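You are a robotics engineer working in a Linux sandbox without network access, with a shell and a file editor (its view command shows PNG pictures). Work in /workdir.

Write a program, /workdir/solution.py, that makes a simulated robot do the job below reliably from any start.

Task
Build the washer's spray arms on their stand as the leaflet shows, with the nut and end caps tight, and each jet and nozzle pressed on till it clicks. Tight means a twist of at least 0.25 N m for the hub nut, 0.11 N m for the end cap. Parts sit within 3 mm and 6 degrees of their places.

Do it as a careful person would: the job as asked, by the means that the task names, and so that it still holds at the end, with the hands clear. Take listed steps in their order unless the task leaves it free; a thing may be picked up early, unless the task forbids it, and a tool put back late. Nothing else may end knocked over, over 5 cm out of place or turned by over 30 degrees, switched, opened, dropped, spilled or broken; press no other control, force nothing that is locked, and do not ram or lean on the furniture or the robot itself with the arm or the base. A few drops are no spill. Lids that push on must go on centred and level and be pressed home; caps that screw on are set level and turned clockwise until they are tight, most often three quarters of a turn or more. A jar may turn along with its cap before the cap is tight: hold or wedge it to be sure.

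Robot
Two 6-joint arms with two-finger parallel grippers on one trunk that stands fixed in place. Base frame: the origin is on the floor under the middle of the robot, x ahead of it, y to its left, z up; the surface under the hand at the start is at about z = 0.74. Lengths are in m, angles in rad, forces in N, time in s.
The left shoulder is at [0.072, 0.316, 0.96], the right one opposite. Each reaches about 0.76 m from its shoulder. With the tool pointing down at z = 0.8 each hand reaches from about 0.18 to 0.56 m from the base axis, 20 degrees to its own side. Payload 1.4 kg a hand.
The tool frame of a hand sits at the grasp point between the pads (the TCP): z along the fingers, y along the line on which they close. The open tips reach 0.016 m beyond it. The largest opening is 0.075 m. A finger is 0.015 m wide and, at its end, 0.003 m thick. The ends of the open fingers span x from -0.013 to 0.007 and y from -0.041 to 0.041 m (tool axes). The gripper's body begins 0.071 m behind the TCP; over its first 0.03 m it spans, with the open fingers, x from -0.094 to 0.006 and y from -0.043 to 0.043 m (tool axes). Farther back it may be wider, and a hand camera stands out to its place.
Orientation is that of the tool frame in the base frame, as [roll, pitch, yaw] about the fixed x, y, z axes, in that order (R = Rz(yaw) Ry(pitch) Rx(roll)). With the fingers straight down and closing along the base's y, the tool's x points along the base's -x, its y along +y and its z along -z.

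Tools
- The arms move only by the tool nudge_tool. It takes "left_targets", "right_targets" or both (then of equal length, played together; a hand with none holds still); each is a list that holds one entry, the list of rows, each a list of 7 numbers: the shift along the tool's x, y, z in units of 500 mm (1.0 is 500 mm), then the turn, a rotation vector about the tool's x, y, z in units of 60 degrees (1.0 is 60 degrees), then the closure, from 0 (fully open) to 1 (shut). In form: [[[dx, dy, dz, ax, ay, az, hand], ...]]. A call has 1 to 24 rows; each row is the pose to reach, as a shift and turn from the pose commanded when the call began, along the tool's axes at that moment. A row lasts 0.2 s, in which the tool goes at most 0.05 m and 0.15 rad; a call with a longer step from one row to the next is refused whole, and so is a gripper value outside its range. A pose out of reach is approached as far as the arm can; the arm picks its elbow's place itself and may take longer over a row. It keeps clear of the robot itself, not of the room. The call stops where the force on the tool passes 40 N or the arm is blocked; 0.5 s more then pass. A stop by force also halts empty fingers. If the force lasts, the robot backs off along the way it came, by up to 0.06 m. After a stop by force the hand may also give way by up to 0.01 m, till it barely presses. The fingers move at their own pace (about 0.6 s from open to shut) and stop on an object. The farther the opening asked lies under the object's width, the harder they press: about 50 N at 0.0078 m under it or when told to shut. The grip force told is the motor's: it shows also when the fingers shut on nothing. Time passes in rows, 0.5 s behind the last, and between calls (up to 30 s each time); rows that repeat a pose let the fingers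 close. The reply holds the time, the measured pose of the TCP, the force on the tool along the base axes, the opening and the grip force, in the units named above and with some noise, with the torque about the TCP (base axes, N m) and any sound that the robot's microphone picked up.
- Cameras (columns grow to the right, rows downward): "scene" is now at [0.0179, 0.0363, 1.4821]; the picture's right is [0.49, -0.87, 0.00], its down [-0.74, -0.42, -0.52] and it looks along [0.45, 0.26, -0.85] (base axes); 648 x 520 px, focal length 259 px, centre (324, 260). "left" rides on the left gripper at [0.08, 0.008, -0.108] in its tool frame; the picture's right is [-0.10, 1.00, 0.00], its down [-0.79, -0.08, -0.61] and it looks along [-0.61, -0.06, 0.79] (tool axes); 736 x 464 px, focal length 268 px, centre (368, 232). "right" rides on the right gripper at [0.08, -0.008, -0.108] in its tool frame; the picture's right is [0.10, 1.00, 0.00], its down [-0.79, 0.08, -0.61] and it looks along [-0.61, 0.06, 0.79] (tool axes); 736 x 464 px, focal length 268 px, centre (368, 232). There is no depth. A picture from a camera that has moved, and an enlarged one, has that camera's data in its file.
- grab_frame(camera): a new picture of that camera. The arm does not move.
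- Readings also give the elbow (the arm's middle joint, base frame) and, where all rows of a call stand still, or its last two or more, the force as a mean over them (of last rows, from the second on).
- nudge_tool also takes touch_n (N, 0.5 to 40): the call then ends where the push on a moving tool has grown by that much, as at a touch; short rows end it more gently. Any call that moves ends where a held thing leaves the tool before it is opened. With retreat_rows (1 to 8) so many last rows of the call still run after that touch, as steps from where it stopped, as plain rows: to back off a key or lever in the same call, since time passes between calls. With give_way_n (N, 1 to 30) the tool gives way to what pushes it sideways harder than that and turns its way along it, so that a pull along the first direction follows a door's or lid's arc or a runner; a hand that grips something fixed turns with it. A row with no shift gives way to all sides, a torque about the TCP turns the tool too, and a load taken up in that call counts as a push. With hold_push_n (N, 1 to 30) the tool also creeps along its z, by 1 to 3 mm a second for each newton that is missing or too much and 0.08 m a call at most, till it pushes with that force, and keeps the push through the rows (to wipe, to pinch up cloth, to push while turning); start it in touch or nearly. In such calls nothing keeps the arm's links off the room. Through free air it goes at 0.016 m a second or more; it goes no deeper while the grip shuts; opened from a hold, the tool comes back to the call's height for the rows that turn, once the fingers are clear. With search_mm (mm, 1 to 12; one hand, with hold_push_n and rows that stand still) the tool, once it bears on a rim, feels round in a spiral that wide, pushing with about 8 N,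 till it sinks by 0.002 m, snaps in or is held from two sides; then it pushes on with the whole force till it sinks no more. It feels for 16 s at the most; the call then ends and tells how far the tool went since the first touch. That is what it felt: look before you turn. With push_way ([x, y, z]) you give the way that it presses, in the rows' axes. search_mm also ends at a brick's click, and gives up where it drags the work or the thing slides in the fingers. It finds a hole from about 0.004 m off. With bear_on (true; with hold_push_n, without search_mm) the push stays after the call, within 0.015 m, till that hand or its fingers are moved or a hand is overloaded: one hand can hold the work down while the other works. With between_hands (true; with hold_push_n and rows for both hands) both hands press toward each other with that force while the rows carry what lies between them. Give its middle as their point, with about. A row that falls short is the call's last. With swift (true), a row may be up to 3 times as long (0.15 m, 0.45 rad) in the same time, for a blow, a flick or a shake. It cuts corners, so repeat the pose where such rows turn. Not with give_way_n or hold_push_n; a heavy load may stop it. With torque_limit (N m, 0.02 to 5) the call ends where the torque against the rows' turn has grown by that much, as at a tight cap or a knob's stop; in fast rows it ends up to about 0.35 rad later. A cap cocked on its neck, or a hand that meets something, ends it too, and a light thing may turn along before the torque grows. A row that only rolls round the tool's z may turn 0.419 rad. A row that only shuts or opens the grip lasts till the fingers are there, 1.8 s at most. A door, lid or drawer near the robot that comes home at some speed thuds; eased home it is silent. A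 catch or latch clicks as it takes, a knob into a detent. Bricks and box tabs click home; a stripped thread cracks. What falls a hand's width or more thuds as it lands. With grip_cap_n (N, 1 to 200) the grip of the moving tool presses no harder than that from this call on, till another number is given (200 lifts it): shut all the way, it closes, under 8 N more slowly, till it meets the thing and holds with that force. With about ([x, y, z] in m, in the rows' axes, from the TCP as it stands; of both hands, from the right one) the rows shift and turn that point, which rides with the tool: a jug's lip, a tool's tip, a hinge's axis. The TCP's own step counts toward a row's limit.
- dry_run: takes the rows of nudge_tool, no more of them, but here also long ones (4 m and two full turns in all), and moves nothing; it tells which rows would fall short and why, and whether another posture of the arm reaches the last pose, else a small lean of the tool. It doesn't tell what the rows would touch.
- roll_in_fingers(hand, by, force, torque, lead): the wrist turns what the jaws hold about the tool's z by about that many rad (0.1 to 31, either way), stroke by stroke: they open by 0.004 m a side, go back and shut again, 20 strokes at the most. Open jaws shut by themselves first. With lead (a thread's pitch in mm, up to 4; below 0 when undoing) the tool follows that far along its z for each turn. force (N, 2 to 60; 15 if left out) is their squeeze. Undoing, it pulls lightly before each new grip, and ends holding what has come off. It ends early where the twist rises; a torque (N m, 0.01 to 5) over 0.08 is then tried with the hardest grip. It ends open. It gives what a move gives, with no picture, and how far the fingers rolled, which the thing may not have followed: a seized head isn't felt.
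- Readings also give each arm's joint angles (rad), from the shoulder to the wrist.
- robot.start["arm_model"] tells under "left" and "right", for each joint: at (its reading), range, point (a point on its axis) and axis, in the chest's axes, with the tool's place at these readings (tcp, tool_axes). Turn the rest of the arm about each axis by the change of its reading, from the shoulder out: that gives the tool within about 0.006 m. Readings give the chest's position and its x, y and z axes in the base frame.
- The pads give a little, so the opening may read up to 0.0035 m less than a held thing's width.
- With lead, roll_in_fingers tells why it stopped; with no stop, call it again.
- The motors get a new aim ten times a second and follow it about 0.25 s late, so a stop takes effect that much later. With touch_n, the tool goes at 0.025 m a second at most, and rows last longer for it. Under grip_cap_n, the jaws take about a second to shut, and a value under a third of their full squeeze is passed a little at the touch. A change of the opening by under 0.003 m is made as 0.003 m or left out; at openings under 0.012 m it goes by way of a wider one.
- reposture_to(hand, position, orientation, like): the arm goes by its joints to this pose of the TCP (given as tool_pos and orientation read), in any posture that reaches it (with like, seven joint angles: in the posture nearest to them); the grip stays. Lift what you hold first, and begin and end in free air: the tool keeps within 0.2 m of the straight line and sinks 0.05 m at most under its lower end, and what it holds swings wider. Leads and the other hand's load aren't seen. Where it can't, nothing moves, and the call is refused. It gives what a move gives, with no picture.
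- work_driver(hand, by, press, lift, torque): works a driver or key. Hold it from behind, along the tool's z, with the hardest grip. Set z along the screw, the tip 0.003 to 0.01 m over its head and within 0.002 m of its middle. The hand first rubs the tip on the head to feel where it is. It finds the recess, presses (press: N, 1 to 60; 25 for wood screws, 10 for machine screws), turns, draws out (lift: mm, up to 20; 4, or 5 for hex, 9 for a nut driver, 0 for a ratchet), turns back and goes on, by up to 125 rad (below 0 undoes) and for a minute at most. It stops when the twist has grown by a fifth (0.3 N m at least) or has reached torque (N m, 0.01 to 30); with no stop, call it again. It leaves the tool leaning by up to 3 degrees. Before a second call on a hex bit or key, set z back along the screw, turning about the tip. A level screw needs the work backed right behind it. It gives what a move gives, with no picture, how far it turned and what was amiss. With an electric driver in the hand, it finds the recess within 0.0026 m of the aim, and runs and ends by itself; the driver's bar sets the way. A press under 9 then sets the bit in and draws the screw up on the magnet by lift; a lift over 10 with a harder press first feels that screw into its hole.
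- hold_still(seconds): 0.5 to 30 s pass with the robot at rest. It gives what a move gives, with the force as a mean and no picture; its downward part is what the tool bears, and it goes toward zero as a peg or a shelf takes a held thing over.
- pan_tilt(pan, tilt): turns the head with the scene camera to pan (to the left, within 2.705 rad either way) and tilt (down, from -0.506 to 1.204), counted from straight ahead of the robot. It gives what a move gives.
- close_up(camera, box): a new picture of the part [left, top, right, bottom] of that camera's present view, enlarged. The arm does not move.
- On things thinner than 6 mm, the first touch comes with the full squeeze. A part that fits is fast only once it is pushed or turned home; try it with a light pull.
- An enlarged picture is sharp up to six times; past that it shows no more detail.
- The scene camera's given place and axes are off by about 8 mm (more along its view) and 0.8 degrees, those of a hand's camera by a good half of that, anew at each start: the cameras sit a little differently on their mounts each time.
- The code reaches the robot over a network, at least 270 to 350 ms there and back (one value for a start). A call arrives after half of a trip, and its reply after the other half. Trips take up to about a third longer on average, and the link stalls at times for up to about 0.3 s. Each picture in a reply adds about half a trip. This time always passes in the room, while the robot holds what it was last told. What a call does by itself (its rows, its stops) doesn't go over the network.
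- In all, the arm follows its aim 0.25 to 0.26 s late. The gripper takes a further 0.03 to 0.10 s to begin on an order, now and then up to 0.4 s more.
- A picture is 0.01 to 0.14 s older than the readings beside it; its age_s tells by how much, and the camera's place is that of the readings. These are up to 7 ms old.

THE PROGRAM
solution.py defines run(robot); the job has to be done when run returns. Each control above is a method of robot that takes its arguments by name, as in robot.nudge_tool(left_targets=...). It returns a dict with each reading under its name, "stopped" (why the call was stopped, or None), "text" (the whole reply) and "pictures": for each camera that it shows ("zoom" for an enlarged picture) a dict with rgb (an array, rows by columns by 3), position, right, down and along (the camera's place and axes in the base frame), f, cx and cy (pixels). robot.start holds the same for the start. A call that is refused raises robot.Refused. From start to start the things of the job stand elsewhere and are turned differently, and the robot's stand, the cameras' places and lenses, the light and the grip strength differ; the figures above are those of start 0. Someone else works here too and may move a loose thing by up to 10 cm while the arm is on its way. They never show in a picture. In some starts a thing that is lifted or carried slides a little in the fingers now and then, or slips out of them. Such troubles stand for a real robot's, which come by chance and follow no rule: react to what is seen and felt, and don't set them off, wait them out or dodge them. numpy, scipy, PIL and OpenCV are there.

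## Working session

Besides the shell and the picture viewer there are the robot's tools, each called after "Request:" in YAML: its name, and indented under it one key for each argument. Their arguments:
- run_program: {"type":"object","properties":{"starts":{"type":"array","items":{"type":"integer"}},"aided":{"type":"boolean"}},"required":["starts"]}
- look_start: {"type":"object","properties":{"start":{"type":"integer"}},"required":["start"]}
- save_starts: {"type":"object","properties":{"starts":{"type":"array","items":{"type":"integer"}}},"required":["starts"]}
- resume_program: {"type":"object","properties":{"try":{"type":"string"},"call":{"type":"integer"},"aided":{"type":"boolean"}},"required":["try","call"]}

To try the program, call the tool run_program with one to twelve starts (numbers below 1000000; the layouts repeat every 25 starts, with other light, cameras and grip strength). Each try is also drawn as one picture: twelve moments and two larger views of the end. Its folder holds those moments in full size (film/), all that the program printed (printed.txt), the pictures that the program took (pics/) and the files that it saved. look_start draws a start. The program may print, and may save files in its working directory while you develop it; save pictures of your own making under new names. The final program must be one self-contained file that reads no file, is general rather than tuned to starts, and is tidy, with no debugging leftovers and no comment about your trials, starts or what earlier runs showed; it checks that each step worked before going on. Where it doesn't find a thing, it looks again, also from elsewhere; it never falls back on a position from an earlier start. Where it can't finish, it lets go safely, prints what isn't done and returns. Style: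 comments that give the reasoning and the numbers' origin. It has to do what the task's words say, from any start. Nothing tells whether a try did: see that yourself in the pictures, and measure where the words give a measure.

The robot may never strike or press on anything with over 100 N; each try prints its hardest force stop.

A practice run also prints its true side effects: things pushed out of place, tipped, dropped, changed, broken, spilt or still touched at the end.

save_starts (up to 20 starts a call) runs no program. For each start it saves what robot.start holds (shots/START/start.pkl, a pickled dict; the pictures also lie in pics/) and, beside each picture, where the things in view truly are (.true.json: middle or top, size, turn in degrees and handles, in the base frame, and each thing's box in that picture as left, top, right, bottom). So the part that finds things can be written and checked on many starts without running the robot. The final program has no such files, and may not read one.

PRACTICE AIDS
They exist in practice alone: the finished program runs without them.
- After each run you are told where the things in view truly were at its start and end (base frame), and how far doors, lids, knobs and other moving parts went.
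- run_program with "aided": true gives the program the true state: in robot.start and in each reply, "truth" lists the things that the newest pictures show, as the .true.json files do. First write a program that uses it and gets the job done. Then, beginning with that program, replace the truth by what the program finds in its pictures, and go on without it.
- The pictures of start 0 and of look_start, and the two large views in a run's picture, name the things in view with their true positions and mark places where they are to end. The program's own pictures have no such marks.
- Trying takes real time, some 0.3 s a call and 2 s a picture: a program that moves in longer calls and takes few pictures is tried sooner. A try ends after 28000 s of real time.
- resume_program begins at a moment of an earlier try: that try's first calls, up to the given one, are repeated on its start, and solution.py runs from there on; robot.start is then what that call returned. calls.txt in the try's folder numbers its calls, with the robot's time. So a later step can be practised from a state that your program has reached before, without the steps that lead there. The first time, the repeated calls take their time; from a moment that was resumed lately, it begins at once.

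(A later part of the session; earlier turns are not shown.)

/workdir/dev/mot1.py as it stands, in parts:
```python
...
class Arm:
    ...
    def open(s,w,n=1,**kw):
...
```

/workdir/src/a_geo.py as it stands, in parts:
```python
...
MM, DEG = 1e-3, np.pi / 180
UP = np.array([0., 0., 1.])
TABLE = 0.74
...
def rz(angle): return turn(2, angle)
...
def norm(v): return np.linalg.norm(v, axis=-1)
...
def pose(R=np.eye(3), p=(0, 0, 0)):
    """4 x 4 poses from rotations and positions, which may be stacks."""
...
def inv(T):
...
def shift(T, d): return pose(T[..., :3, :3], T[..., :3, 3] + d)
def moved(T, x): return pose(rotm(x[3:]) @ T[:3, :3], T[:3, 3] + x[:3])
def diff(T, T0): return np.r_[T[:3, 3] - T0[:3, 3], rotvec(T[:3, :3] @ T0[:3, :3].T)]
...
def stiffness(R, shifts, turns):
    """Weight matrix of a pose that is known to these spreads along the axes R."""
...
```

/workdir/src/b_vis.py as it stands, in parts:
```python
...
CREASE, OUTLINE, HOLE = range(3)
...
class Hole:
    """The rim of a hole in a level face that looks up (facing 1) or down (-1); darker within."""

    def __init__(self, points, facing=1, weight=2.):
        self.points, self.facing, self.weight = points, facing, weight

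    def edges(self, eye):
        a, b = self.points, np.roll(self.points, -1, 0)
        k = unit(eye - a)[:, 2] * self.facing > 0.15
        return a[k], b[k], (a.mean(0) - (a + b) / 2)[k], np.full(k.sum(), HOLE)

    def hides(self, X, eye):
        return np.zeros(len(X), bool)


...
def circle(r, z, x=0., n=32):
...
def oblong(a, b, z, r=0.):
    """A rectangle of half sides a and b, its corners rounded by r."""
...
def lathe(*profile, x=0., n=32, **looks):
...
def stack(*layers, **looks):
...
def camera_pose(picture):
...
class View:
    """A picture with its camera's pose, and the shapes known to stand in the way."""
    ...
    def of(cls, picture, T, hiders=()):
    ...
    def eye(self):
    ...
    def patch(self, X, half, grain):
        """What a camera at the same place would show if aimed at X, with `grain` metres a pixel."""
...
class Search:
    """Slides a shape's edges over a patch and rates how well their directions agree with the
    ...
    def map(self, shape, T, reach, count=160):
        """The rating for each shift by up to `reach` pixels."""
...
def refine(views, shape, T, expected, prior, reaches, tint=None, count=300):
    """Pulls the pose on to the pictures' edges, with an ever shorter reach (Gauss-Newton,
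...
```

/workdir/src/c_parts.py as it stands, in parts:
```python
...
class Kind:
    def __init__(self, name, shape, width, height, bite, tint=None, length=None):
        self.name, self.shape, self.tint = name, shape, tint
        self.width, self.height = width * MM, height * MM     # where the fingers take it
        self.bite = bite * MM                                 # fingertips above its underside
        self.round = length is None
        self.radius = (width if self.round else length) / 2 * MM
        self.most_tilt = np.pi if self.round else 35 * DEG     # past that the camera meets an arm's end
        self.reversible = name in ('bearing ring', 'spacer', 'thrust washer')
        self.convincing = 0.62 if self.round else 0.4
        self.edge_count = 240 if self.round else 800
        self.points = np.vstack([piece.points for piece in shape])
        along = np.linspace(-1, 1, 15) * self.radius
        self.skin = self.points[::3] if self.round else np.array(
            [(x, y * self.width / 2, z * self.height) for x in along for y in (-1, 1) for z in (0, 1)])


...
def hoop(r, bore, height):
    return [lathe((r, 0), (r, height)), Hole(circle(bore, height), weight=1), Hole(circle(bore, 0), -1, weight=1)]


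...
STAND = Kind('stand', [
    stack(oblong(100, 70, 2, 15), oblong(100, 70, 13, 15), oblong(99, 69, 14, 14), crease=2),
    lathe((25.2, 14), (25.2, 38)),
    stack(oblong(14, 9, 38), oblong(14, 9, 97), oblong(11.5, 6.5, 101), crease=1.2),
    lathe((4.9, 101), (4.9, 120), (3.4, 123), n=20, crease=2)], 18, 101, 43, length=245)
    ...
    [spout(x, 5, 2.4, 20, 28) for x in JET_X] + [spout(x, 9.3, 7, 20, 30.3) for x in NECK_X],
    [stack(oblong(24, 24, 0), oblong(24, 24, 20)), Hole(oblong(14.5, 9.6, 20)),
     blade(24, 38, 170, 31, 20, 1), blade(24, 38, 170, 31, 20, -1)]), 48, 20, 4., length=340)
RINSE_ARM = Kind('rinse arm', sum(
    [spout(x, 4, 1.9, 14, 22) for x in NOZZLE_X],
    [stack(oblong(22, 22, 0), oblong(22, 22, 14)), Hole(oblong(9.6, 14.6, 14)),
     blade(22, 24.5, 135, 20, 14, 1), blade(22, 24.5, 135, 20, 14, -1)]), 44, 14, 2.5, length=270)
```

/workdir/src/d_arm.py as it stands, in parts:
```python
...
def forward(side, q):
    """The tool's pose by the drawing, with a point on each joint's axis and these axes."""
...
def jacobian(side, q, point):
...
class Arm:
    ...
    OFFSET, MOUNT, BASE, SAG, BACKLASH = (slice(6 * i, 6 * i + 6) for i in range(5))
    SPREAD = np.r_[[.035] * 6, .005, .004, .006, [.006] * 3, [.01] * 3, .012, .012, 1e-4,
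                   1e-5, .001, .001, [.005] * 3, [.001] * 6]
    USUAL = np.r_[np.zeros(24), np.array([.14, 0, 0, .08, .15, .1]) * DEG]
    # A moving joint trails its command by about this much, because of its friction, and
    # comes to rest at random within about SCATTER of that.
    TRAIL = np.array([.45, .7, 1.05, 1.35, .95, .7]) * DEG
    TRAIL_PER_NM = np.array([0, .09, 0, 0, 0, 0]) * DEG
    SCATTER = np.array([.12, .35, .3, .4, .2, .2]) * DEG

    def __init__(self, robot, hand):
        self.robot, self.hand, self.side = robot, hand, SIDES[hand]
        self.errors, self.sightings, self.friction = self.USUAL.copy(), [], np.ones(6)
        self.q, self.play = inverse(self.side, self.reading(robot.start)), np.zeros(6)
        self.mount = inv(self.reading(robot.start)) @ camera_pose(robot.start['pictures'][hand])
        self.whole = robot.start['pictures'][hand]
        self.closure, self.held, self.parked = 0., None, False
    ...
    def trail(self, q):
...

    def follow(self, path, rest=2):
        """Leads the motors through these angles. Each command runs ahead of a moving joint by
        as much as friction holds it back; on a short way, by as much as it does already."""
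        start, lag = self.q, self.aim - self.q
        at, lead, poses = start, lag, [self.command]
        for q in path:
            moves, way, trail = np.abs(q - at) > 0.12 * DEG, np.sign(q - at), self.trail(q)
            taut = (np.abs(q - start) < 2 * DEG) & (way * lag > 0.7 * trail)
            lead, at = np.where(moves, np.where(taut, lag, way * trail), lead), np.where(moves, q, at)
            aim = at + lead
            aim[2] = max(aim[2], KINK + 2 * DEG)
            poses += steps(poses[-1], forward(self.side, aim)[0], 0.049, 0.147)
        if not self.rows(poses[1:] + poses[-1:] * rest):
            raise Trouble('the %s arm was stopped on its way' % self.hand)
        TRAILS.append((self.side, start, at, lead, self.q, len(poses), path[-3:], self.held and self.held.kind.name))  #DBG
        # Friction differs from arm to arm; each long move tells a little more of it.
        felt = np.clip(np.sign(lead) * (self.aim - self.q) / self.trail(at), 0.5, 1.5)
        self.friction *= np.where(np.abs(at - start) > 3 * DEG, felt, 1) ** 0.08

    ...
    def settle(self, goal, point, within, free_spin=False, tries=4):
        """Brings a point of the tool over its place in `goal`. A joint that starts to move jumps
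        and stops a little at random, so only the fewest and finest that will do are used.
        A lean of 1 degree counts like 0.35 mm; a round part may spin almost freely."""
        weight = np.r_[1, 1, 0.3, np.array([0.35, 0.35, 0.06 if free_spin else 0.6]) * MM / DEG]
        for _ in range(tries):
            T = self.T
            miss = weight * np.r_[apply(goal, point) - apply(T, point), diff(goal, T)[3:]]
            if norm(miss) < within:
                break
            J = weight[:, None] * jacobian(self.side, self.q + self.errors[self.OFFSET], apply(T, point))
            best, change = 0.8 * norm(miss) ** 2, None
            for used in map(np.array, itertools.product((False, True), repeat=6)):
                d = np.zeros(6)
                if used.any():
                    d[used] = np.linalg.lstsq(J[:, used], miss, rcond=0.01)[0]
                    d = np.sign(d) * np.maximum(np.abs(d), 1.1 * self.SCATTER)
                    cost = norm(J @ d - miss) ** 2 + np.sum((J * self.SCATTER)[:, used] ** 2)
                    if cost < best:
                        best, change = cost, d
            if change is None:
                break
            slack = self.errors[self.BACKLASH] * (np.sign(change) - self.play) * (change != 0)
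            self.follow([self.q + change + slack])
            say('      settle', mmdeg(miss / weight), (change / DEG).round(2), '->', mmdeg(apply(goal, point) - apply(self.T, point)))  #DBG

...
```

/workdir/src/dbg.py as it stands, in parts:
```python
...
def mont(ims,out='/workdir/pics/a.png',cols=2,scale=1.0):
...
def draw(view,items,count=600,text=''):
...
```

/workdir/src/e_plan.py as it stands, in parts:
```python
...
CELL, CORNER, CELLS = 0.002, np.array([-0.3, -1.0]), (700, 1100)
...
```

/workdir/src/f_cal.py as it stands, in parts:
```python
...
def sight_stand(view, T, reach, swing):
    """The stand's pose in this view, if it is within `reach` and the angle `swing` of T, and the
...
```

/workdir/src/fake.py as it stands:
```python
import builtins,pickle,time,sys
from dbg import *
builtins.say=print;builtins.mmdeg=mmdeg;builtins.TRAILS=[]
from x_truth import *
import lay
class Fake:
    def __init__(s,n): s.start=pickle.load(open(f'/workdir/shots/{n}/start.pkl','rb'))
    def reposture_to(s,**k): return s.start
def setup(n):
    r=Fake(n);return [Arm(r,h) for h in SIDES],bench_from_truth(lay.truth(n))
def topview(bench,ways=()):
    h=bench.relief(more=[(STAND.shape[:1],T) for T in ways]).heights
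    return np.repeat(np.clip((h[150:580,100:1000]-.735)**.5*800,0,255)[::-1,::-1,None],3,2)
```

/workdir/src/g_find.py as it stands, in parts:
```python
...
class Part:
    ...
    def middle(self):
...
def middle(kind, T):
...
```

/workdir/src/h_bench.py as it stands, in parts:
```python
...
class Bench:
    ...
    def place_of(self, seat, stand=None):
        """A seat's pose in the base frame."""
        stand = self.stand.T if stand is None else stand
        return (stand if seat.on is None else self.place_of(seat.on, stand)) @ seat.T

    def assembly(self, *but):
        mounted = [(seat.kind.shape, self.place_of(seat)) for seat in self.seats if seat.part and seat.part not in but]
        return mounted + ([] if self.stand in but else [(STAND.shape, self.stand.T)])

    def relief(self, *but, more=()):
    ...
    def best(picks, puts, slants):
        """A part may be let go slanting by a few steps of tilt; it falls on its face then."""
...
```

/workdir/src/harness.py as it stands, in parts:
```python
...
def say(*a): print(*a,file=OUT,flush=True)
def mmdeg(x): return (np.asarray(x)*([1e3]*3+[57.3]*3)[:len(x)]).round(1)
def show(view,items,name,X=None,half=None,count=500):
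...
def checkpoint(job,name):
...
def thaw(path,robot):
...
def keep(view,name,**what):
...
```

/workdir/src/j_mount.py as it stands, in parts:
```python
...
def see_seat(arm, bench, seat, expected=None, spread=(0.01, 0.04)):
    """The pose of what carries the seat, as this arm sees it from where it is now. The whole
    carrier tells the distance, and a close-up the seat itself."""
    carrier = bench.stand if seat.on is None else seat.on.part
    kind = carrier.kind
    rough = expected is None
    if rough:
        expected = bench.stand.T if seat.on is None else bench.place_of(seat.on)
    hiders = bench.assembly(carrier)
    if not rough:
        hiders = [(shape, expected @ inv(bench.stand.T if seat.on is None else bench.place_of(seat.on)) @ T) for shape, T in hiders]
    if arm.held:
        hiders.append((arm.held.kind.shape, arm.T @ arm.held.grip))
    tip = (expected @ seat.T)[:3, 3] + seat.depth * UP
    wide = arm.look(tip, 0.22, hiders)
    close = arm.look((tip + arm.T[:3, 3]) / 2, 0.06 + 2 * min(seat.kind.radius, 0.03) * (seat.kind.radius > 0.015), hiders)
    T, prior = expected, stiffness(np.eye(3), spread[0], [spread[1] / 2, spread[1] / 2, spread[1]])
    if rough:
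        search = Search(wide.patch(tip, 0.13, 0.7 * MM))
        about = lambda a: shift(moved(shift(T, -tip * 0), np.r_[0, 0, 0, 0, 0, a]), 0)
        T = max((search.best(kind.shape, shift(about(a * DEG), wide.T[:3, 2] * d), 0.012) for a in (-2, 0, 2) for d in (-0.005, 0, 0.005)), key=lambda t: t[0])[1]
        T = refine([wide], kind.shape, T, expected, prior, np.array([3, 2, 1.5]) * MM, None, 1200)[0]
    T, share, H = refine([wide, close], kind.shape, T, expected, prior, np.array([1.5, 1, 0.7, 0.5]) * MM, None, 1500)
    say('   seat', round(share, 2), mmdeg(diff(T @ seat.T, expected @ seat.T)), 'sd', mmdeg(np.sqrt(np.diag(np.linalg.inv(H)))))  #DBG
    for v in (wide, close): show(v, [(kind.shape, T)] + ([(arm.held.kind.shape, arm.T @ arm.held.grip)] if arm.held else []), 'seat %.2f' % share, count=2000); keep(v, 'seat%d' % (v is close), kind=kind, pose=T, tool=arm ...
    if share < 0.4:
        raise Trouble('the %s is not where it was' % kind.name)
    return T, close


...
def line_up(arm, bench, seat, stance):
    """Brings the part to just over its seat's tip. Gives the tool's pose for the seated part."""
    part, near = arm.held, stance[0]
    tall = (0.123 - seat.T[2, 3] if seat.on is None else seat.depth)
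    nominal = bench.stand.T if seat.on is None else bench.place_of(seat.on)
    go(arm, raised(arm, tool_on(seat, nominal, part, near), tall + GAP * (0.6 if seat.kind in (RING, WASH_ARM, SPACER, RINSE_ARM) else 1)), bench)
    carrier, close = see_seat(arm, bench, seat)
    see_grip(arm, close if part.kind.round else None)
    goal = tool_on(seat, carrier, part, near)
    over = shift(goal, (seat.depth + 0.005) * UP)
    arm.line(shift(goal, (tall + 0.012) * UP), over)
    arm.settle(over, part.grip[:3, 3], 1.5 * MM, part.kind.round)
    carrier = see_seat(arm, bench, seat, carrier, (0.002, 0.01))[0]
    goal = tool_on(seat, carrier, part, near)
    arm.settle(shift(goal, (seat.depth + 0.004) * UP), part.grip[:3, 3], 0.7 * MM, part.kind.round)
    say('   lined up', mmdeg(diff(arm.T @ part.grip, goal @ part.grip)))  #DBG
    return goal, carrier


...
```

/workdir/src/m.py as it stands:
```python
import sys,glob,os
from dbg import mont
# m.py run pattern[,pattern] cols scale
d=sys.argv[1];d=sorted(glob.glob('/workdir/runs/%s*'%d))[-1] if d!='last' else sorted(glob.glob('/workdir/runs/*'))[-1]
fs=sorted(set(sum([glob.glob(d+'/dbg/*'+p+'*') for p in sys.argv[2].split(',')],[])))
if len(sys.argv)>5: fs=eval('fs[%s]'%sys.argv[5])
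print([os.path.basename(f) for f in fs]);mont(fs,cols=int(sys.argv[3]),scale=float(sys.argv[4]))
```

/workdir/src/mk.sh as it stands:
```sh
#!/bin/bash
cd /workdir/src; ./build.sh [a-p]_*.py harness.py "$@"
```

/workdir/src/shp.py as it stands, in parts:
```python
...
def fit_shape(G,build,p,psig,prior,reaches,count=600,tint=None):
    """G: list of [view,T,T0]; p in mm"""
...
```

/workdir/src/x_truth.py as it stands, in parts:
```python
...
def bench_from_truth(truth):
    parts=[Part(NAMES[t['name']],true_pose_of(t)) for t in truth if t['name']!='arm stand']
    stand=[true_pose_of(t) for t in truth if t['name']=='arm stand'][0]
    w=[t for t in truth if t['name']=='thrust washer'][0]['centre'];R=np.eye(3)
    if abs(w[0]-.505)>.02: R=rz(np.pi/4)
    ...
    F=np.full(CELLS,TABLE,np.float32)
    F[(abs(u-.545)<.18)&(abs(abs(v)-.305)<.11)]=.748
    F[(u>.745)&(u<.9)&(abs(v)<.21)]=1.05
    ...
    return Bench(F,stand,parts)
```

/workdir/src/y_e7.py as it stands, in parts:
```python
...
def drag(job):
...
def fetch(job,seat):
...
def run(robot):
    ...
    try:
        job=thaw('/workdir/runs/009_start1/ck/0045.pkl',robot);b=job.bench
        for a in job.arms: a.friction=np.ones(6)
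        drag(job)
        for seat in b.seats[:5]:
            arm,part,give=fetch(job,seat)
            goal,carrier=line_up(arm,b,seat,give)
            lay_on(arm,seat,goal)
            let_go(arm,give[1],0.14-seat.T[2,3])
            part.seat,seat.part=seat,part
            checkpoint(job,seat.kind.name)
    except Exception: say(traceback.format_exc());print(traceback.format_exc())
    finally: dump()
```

```bash
cd /workdir/src && python - <<'E'
s=open('b_vis.py').read()
s=s.replace('''    """The rim of a hole in a level face that looks up (facing 1) or down (-1); darker within."""

    def __init__(self, points, facing=1, weight=2.):
        self.points, self.facing, self.weight = points, facing, weight
''','''    """The rim of a hole in a level face that looks up (facing 1) or down (-1).
    A blind hole is darker than the face."""

    def __init__(self, points, facing=1, weight=2., blind=True):
        self.points, self.facing, self.weight, self.sort = points, facing, weight, HOLE if blind else CREASE
''').replace("np.full(k.sum(), HOLE)","np.full(k.sum(), self.sort)")
open('b_vis.py','w').write(s)
s=open('c_parts.py').read()
s=s.replace("return [lathe((r, 0), (r, height)), Hole(circle(bore, height), weight=1), Hole(circle(bore, 0), -1, weight=1)]",
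"return [lathe((r, 0), (r, height)), Hole(circle(bore, height), 1, 1, False), Hole(circle(bore, 0), -1, 1, False)]")
s=s.replace("Hole(oblong(14.5, 9.6, 20))","Hole(oblong(14.5, 9.6, 20), blind=False)").replace("Hole(oblong(9.6, 14.6, 14))","Hole(oblong(9.6, 14.6, 14), blind=False)")
s=s.replace("tint=None, length=None):","tint=None, length=None, kg=0.):").replace("self.name, self.shape, self.tint = name, shape, tint","self.name, self.shape, self.tint, self.kg = name, shape, tint, kg")
s=s.replace("length=340)","length=340, kg=0.3)").replace("length=270)","length=270, kg=0.15)")
open('c_parts.py','w').write(s)
s=open('d_arm.py').read()
s=s.replace("""    SCATTER = np""","""    STIFFNESS = np.array([80, 80, 80, 20, 10, 10])      # N m a rad, from force and lag under load
    SCATTER = np""")
s=s.replace("""        start, lag = self.q, self.aim - self.q
""","""        start, lag = self.q, self.aim - self.q - self.droop(self.q)
""").replace("            aim = at + lead\n","            aim = at + lead + self.droop(q)\n")
s=s.replace("np.sign(lead) * (self.aim - self.q) / self.trail(at)","np.sign(lead) * (at + lead - self.q) / self.trail(at)")
s=s.replace("""    def follow(self""","""    def droop(self, q):
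        \"\"\"How much the joints give under the held part's weight.\"\"\"
        if self.held is None or not self.held.kind.kg:
            return 0
        return jacobian(self.side, q, forward(self.side, q)[0][:3, 3])[2] * 9.81 * self.held.kind.kg / self.STIFFNESS

    def follow(self""")
s=s.replace("0.06 if free_spin else 0.6]","0.15 if free_spin else 0.6]")
s=s.replace("diff(goal, T)[3:]]\n","diff(goal, T)[3:] * (1, 1, not free_spin)]\n")
open('d_arm.py','w').write(s)
s=open('x_truth.py').read()
s=s.replace("    F[(abs(u-.545)","    F[abs(v)>.6]=TABLE+.002\n    F[(abs(u-.545)")
open('x_truth.py','w').write(s)
s=open('j_mount.py').read()
s+='''

def see_mounted(arm, bench, seat, part, carrier):
    """How far the part is from its seat, in the carrier's axes."""
    kind = part.kind
    part.seat, seat.part = seat, part
    carrier, close = see_seat(arm, bench, seat, carrier, (0.004, 0.02))
    close.hiders = [close.hiders[0]] + bench.assembly(part, around=(seat, carrier))
    expected = carrier @ seat.T
    grain = np.clip(kind.radius / 28, 0.3 * MM, MM)
    search = Search(close.patch(middle(kind, expected), min(kind.radius, 0.12) + 0.022, grain), kind.tint)
    ratings = [search.map(kind.shape, shift(expected, z * MM * UP), 1, kind.edge_count).max() for z in range(-3, 13)]
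    start = shift(expected, (np.argmax(ratings) - 3) * MM * UP)
    prior = stiffness(np.eye(3), [0.001, 0.001, 0.004], 0.03)
    T = refine([close], kind.shape, start, start, prior, np.array([1.5, 1, 0.7, 0.5]) * MM, kind.tint, 2 * kind.edge_count)[0]
    rating = search.map(kind.shape, T, 0, kind.edge_count)[0, 0]
    off = diff(inv(carrier) @ T, seat.T)
    say('   mounted', kind.name, round(rating, 2), mmdeg(off), np.round(ratings, 2))  #DBG
    show(close, [(kind.shape, T)], 'mounted %s %.2f' % (kind.name, rating), count=kind.edge_count * 3); keep(close, 'mounted', kind=kind, pose=T, carrier=carrier, seat=seat.T)  #DBG
    return rating, off
'''
s=s.replace("""        expected = bench.stand.T if seat.on is None else bench.place_of(seat.on)
    hiders = bench.assembly(carrier)
    if not rough:
        hiders = [(shape, expected @ inv(bench.stand.T if seat.on is None else bench.place_of(seat.on)) @ T) for shape, T in hiders]
""","""        expected = bench.place_of(seat.on)
    hiders = bench.assembly(carrier, around=(seat, expected))
""").replace("nominal = bench.stand.T if seat.on is None else bench.place_of(seat.on)","nominal = bench.place_of(seat.on)")
s=s.replace("""        about = lambda a: shift(moved(shift(T, -tip * 0), np.r_[0, 0, 0, 0, 0, a]), 0)
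        T = max((search.best(kind.shape, shift(about(a * DEG), wide.T[:3, 2] * d), 0.012) for a in (-2, 0, 2) for d in (-0.005, 0, 0.005)), key=lambda t: t[0])[1]
""","""        T = max((search.best(kind.shape, moved(T, np.r_[wide.T[:3, 2] * d, UP * a * DEG]), 0.012)
                 for a in (-2, 0, 2) for d in (-0.005, 0, 0.005)), key=lambda t: t[0])[1]
""")
open('j_mount.py','w').write(s)
s=open('h_bench.py').read()
s=s.replace('''        """A seat's pose in the base frame."""
        stand = self.stand.T if stand is None else stand
        return (stand if seat.on is None else self.place_of(seat.on, stand)) @ seat.T

    def assembly(self, *but):
        mounted = [(seat.kind.shape, self.place_of(seat)) for seat in self.seats if seat.part and seat.part not in but]
        return mounted + ([] if self.stand in but else [(STAND.shape, self.stand.T)])
''','''        """A seat's pose in the base frame; for None, the stand's."""
        if seat is None:
            return self.stand.T if stand is None else stand
        return self.place_of(seat.on, stand) @ seat.T

    def assembly(self, *but, around=None):
        """The stand and what is on it; `around` gives a seat and the pose in which its carrier was seen."""
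        stand = self.stand.T if around is None else around[1] @ inv(self.place_of(around[0].on, np.eye(4)))
        mounted = [(s.kind.shape, self.place_of(s, stand)) for s in self.seats if s.part and s.part not in but]
        return mounted + ([] if self.stand in but else [(STAND.shape, stand)])
''')
open('h_bench.py','w').write(s)
s=open('y_e7.py').read()
s=s.replace("""        job=thaw('/workdir/runs/009_start1/ck/0045.pkl',robot);b=job.bench
        for a in job.arms: a.friction=np.ones(6)
        drag(job)
        for seat in b.seats[:5]:
""","""        job=thaw('/workdir/runs/011_start1/ck/0116.pkl',robot);b=job.bench
        b.fixed[:,:int((-.54+1)/CELL)]+=.002
        see_mounted(job.arms[0],b,b.seats[1],b.seats[1].part,b.stand.T)
        for seat in b.seats[2:5]:
""").replace("""            part.seat,seat.part=seat,part
""","""            see_mounted(arm,b,seat,part,carrier)
""").replace("""    except Exception""","""        seat=b.seats[5]
        arm,part,give=fetch(job,seat)
        job.goal,job.carrier=line_up(arm,b,seat,give)
        checkpoint(job,'nut over')
    except Exception""").replace("0.14-seat.T[2,3])","0.135-seat.T[2,3])")
open('y_e7.py','w').write(s)
E
sed -n 114,117p ../runs/011_start1/calls.txt; ./mk.sh x_truth.py y_e7.py; cat > o.sh <<'E'
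#!/bin/bash
cd /workdir/runs; d=$(ls -d ${1:-}* | tail -1); echo $d; cat $d/out.txt | sed 's/  */ /g' | grep -v "${2:-locate}"
E
chmod +x o.sh
```

```text
114 228.8 s nudge_tool
115 230.1 s nudge_tool
116 232.6 s nudge_tool
117 238.4 s nudge_tool
```

Request:
resume_program:
  try: "011_start1"
  call: 116
  aided: true

```text
start 1: the program ran to its end; ended at 390 s after 84 calls; force stops 0; side effects: wa washer is still touched; wa washer does not stay where it was left; picture: runs/012_start1/film.png
truly, at the start (base frame, m): arm stand middle [0.458, 0.048, 0.802], turned 108.0 degrees; bearing ring middle [0.542, 0.449, 0.752], turned -14.0 degrees; wash arm middle [0.545, 0.29, 0.772], turned 0.0 degrees; arm spacer middle [0.718, -0.311, 0.757], turned 24.0 degrees; rinse arm middle [0.545, -0.17, 0.768], turned 0.0 degrees; thrust washer middle [0.505, -0.3, 0.76], turned -90.0 degrees; hub nut middle [0.38, -0.277, 0.758], turned 39.0 degrees; end cap middle [0.41, 0.42, 0.757], turned -90.0 degrees; end cap middle [0.46, 0.4, 0.757], turned -141.0 degrees; wash jet middle [0.333, 0.431, 0.749], turned 56.0 degrees; wash jet middle [0.47, 0.355, 0.757], turned -90.0 degrees; wash jet middle [0.674, 0.444, 0.757], turned -60.0 degrees; rinse nozzle middle [0.458, -0.324, 0.757], turned -103.0 degrees; rinse nozzle middle [0.507, -0.097, 0.749], turned 66.0 degrees; rinse nozzle middle [0.51, -0.238, 0.757], turned -84.0 degrees; rinse nozzle middle [0.673, -0.251, 0.757], turned -102.0 degrees
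truly, at the end (base frame, m): arm stand middle [0.364, 0.059, 0.802], turned 108.0 degrees; bearing ring middle [0.364, 0.061, 0.784], turned -75.0 degrees; wash arm middle [0.365, 0.06, 0.804], turned -72.0 degrees; arm spacer middle [0.364, 0.059, 0.818], turned 98.0 degrees; rinse arm middle [0.365, 0.059, 0.839], turned 18.0 degrees; thrust washer middle [0.362, 0.058, 0.865], turned -48.0 degrees; end cap middle [0.41, 0.42, 0.757], turned -90.0 degrees; end cap middle [0.46, 0.4, 0.757], turned -141.0 degrees; wash jet middle [0.333, 0.431, 0.749], turned 56.0 degrees; wash jet middle [0.47, 0.355, 0.757], turned -90.0 degrees; wash jet middle [0.53, 0.355, 0.757], turned -90.0 degrees; wash jet middle [0.674, 0.444, 0.757], turned -60.0 degrees; rinse nozzle middle [0.507, -0.097, 0.749], turned 66.0 degrees; rinse nozzle middle [0.673, -0.251, 0.757], turned -102.0 degrees; spray arm nozzle board middle [0.545, -0.245, 0.752], turned -90.0 degrees; spray arm jet board middle [0.545, 0.365, 0.748], turned -90.0 degrees
Traceback (most recent call last):
  File "solution.py", line 1577, in run
    lay_on(arm,seat,goal)
    ~~~~~~^^^^^^^^^^^^^^^
  File "solution.py", line 1440, in lay_on
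    raise Trouble('the %s caught on the post' % part.kind.name)
<run_path>.Trouble: the thrust washer caught on the post
```

```bash
cd /workdir/src; ./o.sh
```

```text
012_start1
 seat 0.7 [ 0.6 0.2 0.6 0.3 -0.9 0. ] sd [0.1 0.2 0.2 0.1 0.1 0.1]
 mounted wash arm 0.49 [ 0.3 -0.1 1.6 -1.3 0.2 -0.2] [0.51 0.63 0.75 0.76 0.81 0.81 0.79 0.67 0.53 0.39 0.27 0.2 0.15 0.15 0.15 0.13]
 inspect spacer 0.95 [ 0.5 -3.2 1.7] [-0.0193 0.0059 0.9998] ground 0.7492
 plan spacer 7.3 right tilts [51, 50] roomy 1 1 to (array([ 0.32, -0.12, 0.74]), array([0., 0., 1.]))
 hover spacer 0.96 [-1. -1.5 1.1 0. 0.1 0. ]
 shut 0.045 51.5 [-0.7 -0.3 -0.1 -0.1 -0.1 -0.2]
 grip spacer 0.93 0.97 change [-1.8 -0.4 0.7 0.1 0.2 -0.1] middle [ 0.9 -0.4 14.1] sd [0.2 0.1 0. 0.1 0.1 1.5] width 0.045
 grip spacer 0.92 0.92 change [ 1.2 0.4 -0.9 0.1 -0.1 -0.1] middle [ 2.2 0.1 13.2] sd [0.1 0.2 0. 0.1 0.1 1.5] width 0.045
 put [-1.8 0.7 0.9 0.5 -0. 0.3]
 inspect spacer 0.98 [-1.6 0.7 -2.3] [-0.015 -0.0007 0.9999] ground 0.7373
 plan spacer 3.6 left tilts [10, 10] roomy 1 1 to None
 hover spacer 0.97 [ 1.8 2.5 -2.1 -0.5 0.2 -0.1]
 shut 0.0447 52.3 [-0.4 0.4 -0.5 0. -0. 0.1]
 grip spacer 0.84 0.7 change [-0.5 -0.1 -0.1 0. -0.3 -0.2] middle [-1.2 -0.1 12.1] sd [0.1 0.2 0.2 0.2 0.2 1.1] width 0.0447
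 seat 0.93 [ 1. 0.4 -0.6 -0.1 0. 0. ] sd [0.1 0.1 0.1 0.1 0.1 0.1]
 grip spacer 0.82 0.71 change [ 0.5 -0.1 -0.8 -0. 1.7 -0.2] middle [-1. -0.2 11.3] sd [0.1 0.2 0.2 0.2 0.2 1.1] width 0.0447
 seat 0.96 [ 0.2 -0.1 0.2 0. 0.1 0.1] sd [0.1 0.1 0.1 0.1 0. 0.1]
 lined up [ 0.3 -0.1 36.6 0.1 0.1 0. ]
 entered [-0.6 0.1 -0.8 -0. 0.3 0. ] [0.6, -1.0, 2.6]
 laid [-0.4 0. 1. -0. 0.3 -0. ] [0.7, -0.1, 5.5]
 seat 0.89 [ 0.3 0.2 0.9 -0.1 -0.1 -0.1] sd [0.1 0.1 0.2 0.1 0. 0.1]
 mounted spacer 0.84 [ 0.1 0.7 0.3 -0.2 0.7 0.1] [0.82 0.84 0.85 0.86 0.83 0.81 0.77 0.69 0.63 0.53 0.5 0.47 0.44 0.43 0.42 0.36]
=== checkpoint spacer call 157 t 314
 inspect rinse arm 0.64 [ 0.9 -4.2 -1.5] [-0.0096 -0.0255 0.9996] ground 0.7541
 plan rinse arm 3.9 right tilts [16, 15] roomy 1 1 to None
 hover rinse arm 0.66 [ 0.2 1.7 -1.1 -0.4 -0.6 0.3]
 settle [-1.7 0.8 -1.5 -0.1 0.4 0. ] [ 0. 0. 0. 0. -0.58 -0.65] -> [-0.5 0.4 0.8]
 shut 0.0437 51.9 [ 0. 0.6 -1.9 0.4 0. 0.8]
 grip rinse arm 0.48 0.78 change [-0.1 0.1 -2. -0.1 0.1 -0.1] middle [ 0.3 0. 10.3] sd [0.5 0.2 0.4 0.6 0.2 0.1] width 0.0437
 seat 0.93 [ 3.2 -0.5 0.7 0.5 -0.5 -0.3] sd [0.1 0.1 0.1 0.1 0.1 0.1]
 grip rinse arm 0.53 0.73 change [-0.2 -0.5 -0.5 0.6 0.6 -0. ] middle [ 0.1 -0.4 9.8] sd [0.4 0.2 0.4 0.4 0.3 0.1] width 0.0437
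 settle [ 0.4 2.1 0.7 0. -0.2 -0. ] [0. 0. 0. 0. 0. 1.34] -> [0.8 1.5 1.1]
 settle [ 0.8 1.5 1.1 -0.2 -0.2 0.9] [ 0. -0.38 0. 0. 0. 0.38] -> [ 0.3 1.1 -0.1]
 seat 0.45 [-0.4 0.2 -0.1 -0.1 0.1 0.1] sd [0.2 0.1 0.1 0.1 0.1 0.1]
 lined up [-0. -1.3 20.2 0.7 0.2 -1.7]
 entered [ 0.2 -0.6 2.8 0.1 0.1 -0.3] [-0.8, -2.0, 1.9]
 laid [-0.7 0.3 1.5 0.1 0.1 0.1] [-0.5, -0.4, 3.8]
 seat 0.49 [-1.6 -0.2 2.3 -0.1 -0.1 -0.1] sd [0.2 0.2 0.3 0.1 0.1 0.1]
 mounted rinse arm 0.63 [ 0.4 0.5 -1.9 0.5 -0.6 0.8] [0.66 0.63 0.65 0.58 0.52 0.49 0.36 0.15 0.12 0.07 0.09 0.09 0.08 0.08 0.06 0.06]
=== checkpoint rinse arm call 184 t 362
 inspect thrust washer 0.97 [-0.8 -0.4 0.7] [-0.0038 0.0118 0.9999] ground 0.7585
 plan thrust washer 3.8 right tilts [15, 15] roomy 1 1 to None
 hover thrust washer 0.94 [ 0.1 -1.1 -0.1 -0. 0.4 0.1]
 shut 0.0346 52.2 [ 1.1 0.2 -0.5 -0.1 0.1 0.4]
 grip thrust washer 0.87 0.83 change [ 0.1 0.1 -0.4 0. 0.3 -0.3] middle [ 1.5 0.1 13.2] sd [0.3 0.1 0.3 0.2 0.2 1. ] width 0.0346
 seat 0.86 [ 2.6 -1.1 0.6 0.1 -0.2 -0.3] sd [0.1 0.2 0.2 0. 0. 0.1]
 grip thrust washer 0.95 0.99 change [-1.3 -0.4 2.3 -1.5 -0.4 0.5] middle [ 0.2 -0.4 15.5] sd [0.4 0.3 0.4 0.4 0.4 1.1] width 0.0346
 seat 0.82 [ 0.7 1. -2.8 -0. 0.1 0.2] sd [0.1 0.2 0.2 0.1 0.1 0.1]
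 lined up [-0.8 -0.2 29.1 -0.2 0.1 -0. ]
 entered [-2.1 -1.5 8.9 -0.4 0.3 0. ] [2.7, 3.0, 9.2]
Traceback (most recent call last):
 File "solution.py", line 1577, in run
 lay_on(arm,seat,goal)
 ~~~~~~^^^^^^^^^^^^^^^
 File "solution.py", line 1440, in lay_on
 raise Trouble('the %s caught on the post' % part.kind.name)
<run_path>.Trouble: the thrust washer caught on the post
```

```bash
cd /workdir/src; python m.py 012 grip,seat,mounted 3 .8 -12:
```

```text
['0173_047_grip_rinse_arm_0.53.jpg', '0178_049_seat_0.45.jpg', '0178_051_seat_0.45.jpg', '0184_053_seat_0.49.jpg', '0184_055_seat_0.49.jpg', '0184_057_mounted_rinse_arm_0.63.jpg', '0193_063_grip_thrust_washer_0.87.jpg', '0196_065_seat_0.86.jpg', '0196_067_seat_0.86.jpg', '0196_069_grip_thrust_washer_0.95.jpg', '0199_071_seat_0.82.jpg', '0199_073_seat_0.82.jpg']
```

View /workdir/pics/a.png

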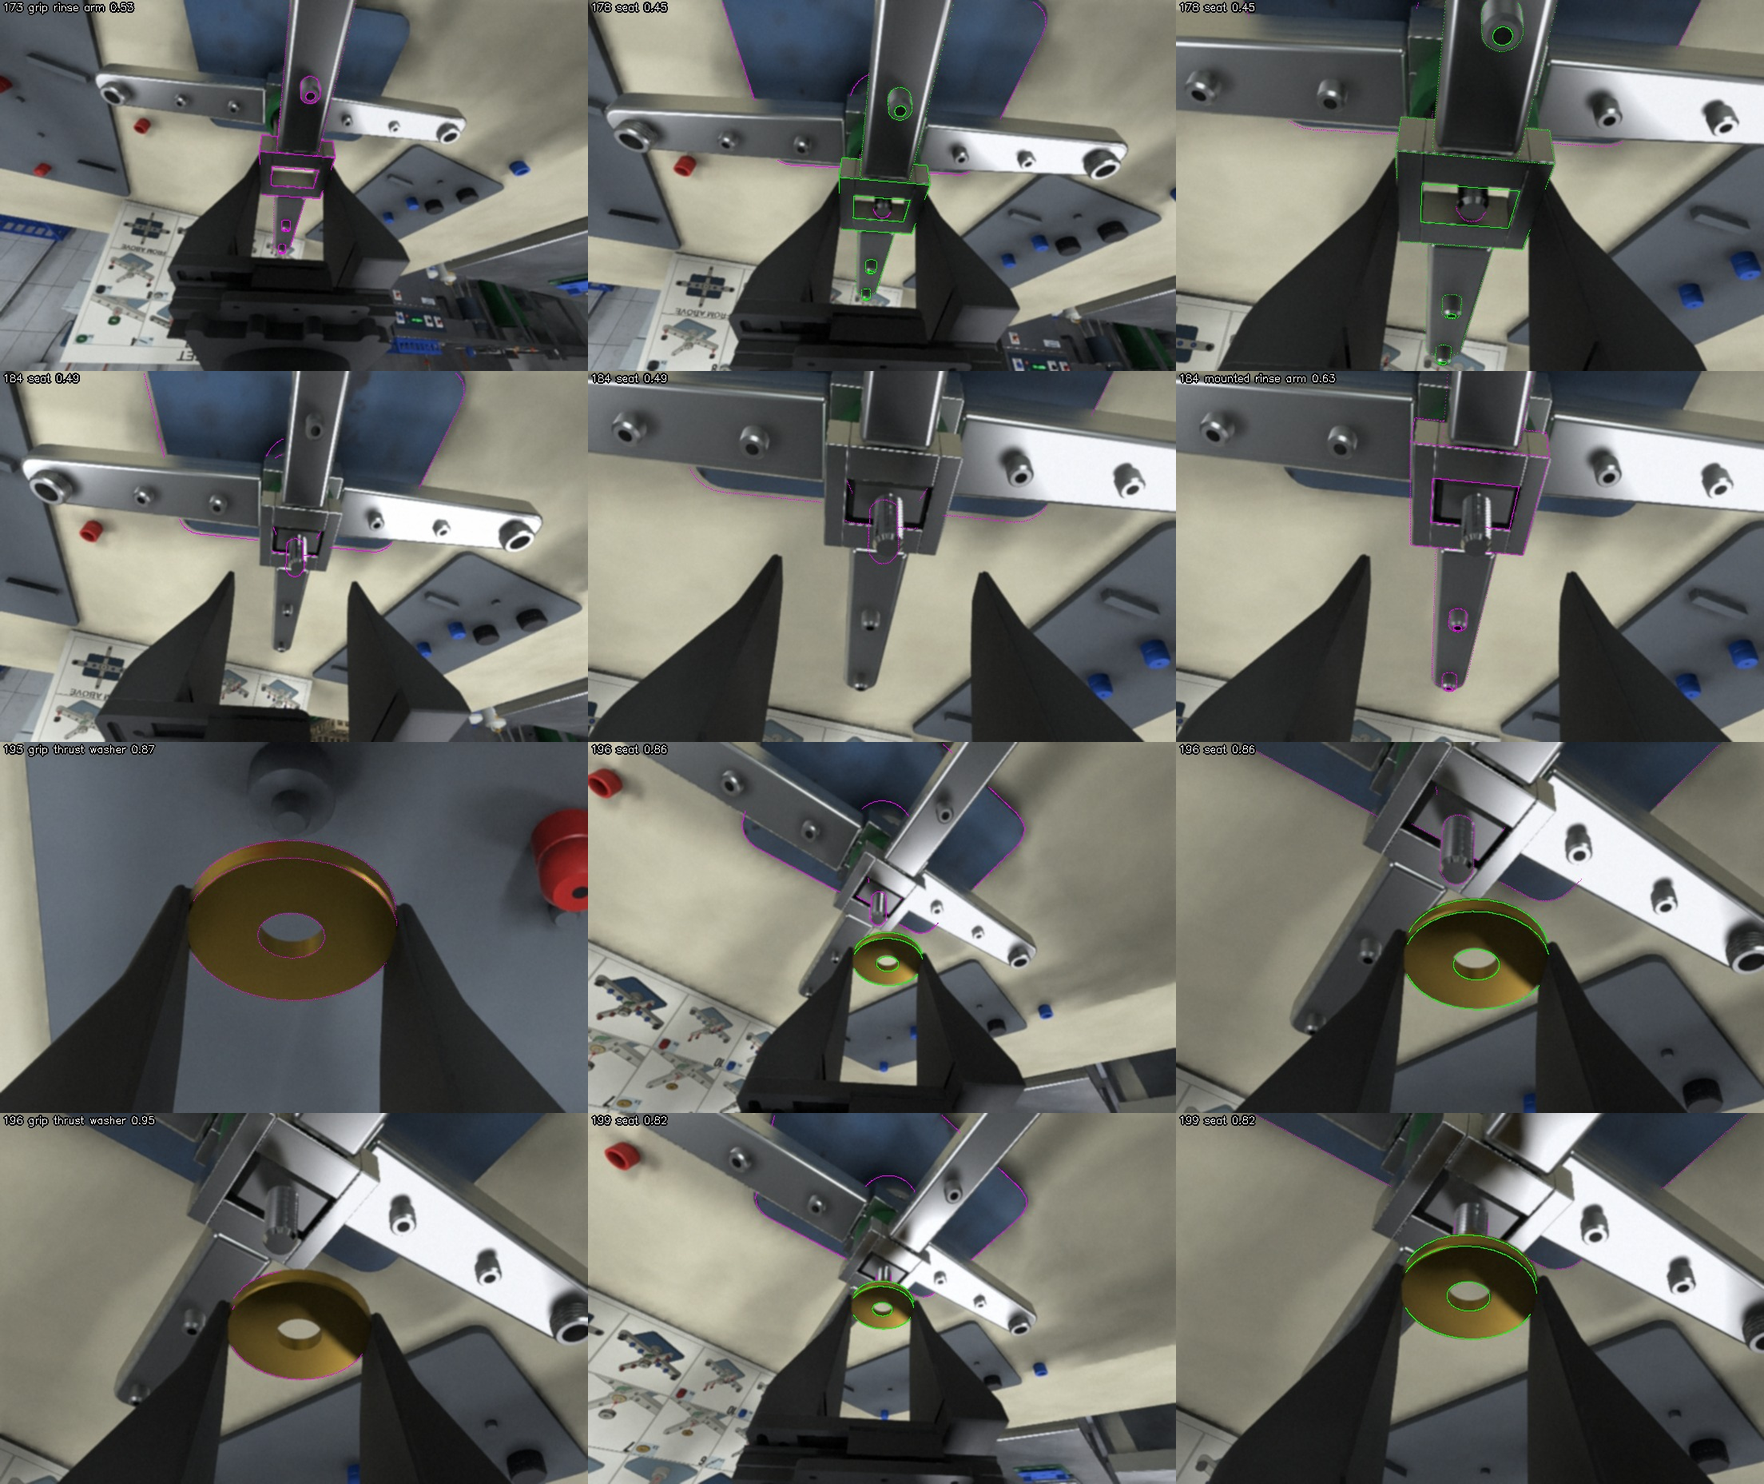

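```bash
cd /workdir/src; ls ../runs/009_start1/pics | head -5; cat > t8.py <<'E'
from fake import *
from shp import fit_shape
import json
builtins.say=lambda *a:None
S=pose(rz(108*DEG),[.458,.048,.74]);G=[]
for f in sorted(glob.glob('../runs/009_start1/pics/*.png')):
    j=json.load(open(f[:-4]+'.json'));j['rgb']=np.array(Image.open(f).convert('RGB'))
    if 'scene' in f or len(G)>19: continue
    if 'f' not in j: print(j.keys());break
    v=View.of(j,camera_pose(j));s=sight_stand(v,S,.07,10*DEG)
    if s: G.append([v,s[0],s[0]])
print(len(G))
def build(p):
    z0,z1,rb,zb,a,b,zp,zt,ca,rs,zs,rt,cr=p
    return [stack(oblong(100,70,z0,cr),oblong(100,70,z1-1,cr),oblong(99,69,z1,cr-1),crease=2),lathe((rb,z1),(rb,zb)),
      stack(oblong(a,b,zb),oblong(a,b,zp),oblong(a-ca,b-ca,zt),crease=1.2),lathe((rs,zt),(rs,zs),(rt,123),n=20,crease=2)]
p=fit_shape(G,build,[2,14,25.2,38,14,9,97,101,2.5,4.9,120,3.4,15],[2.]*13,stiffness(np.eye(3),.02,.06),[.002,.0015,.001,.001,.0008,.0008],count=1200)
G.sort(key=lambda g:-g[0].f/norm(g[0].eye-S[:3,3]))
mont([draw(v.patch(T[:3,3]+.075*UP,.06,.22*MM),[(build(p),T)],900) for v,T,_ in G[:6]],cols=3)
E
python t8.py
```

```text
000_left.json
000_left.png
000_right.json
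000_right.png
000_scene.json
20
[  3.54  14.1   25.19  39.22  13.94   8.97  97.11 101.21   2.41   4.88 121.     3.6   15.26] med 0.13 
sd [0.37 0.35 0.04 0.34 0.04 0.04 0.41 0.38 0.23 0.06 0.45 0.34 0.19]
```

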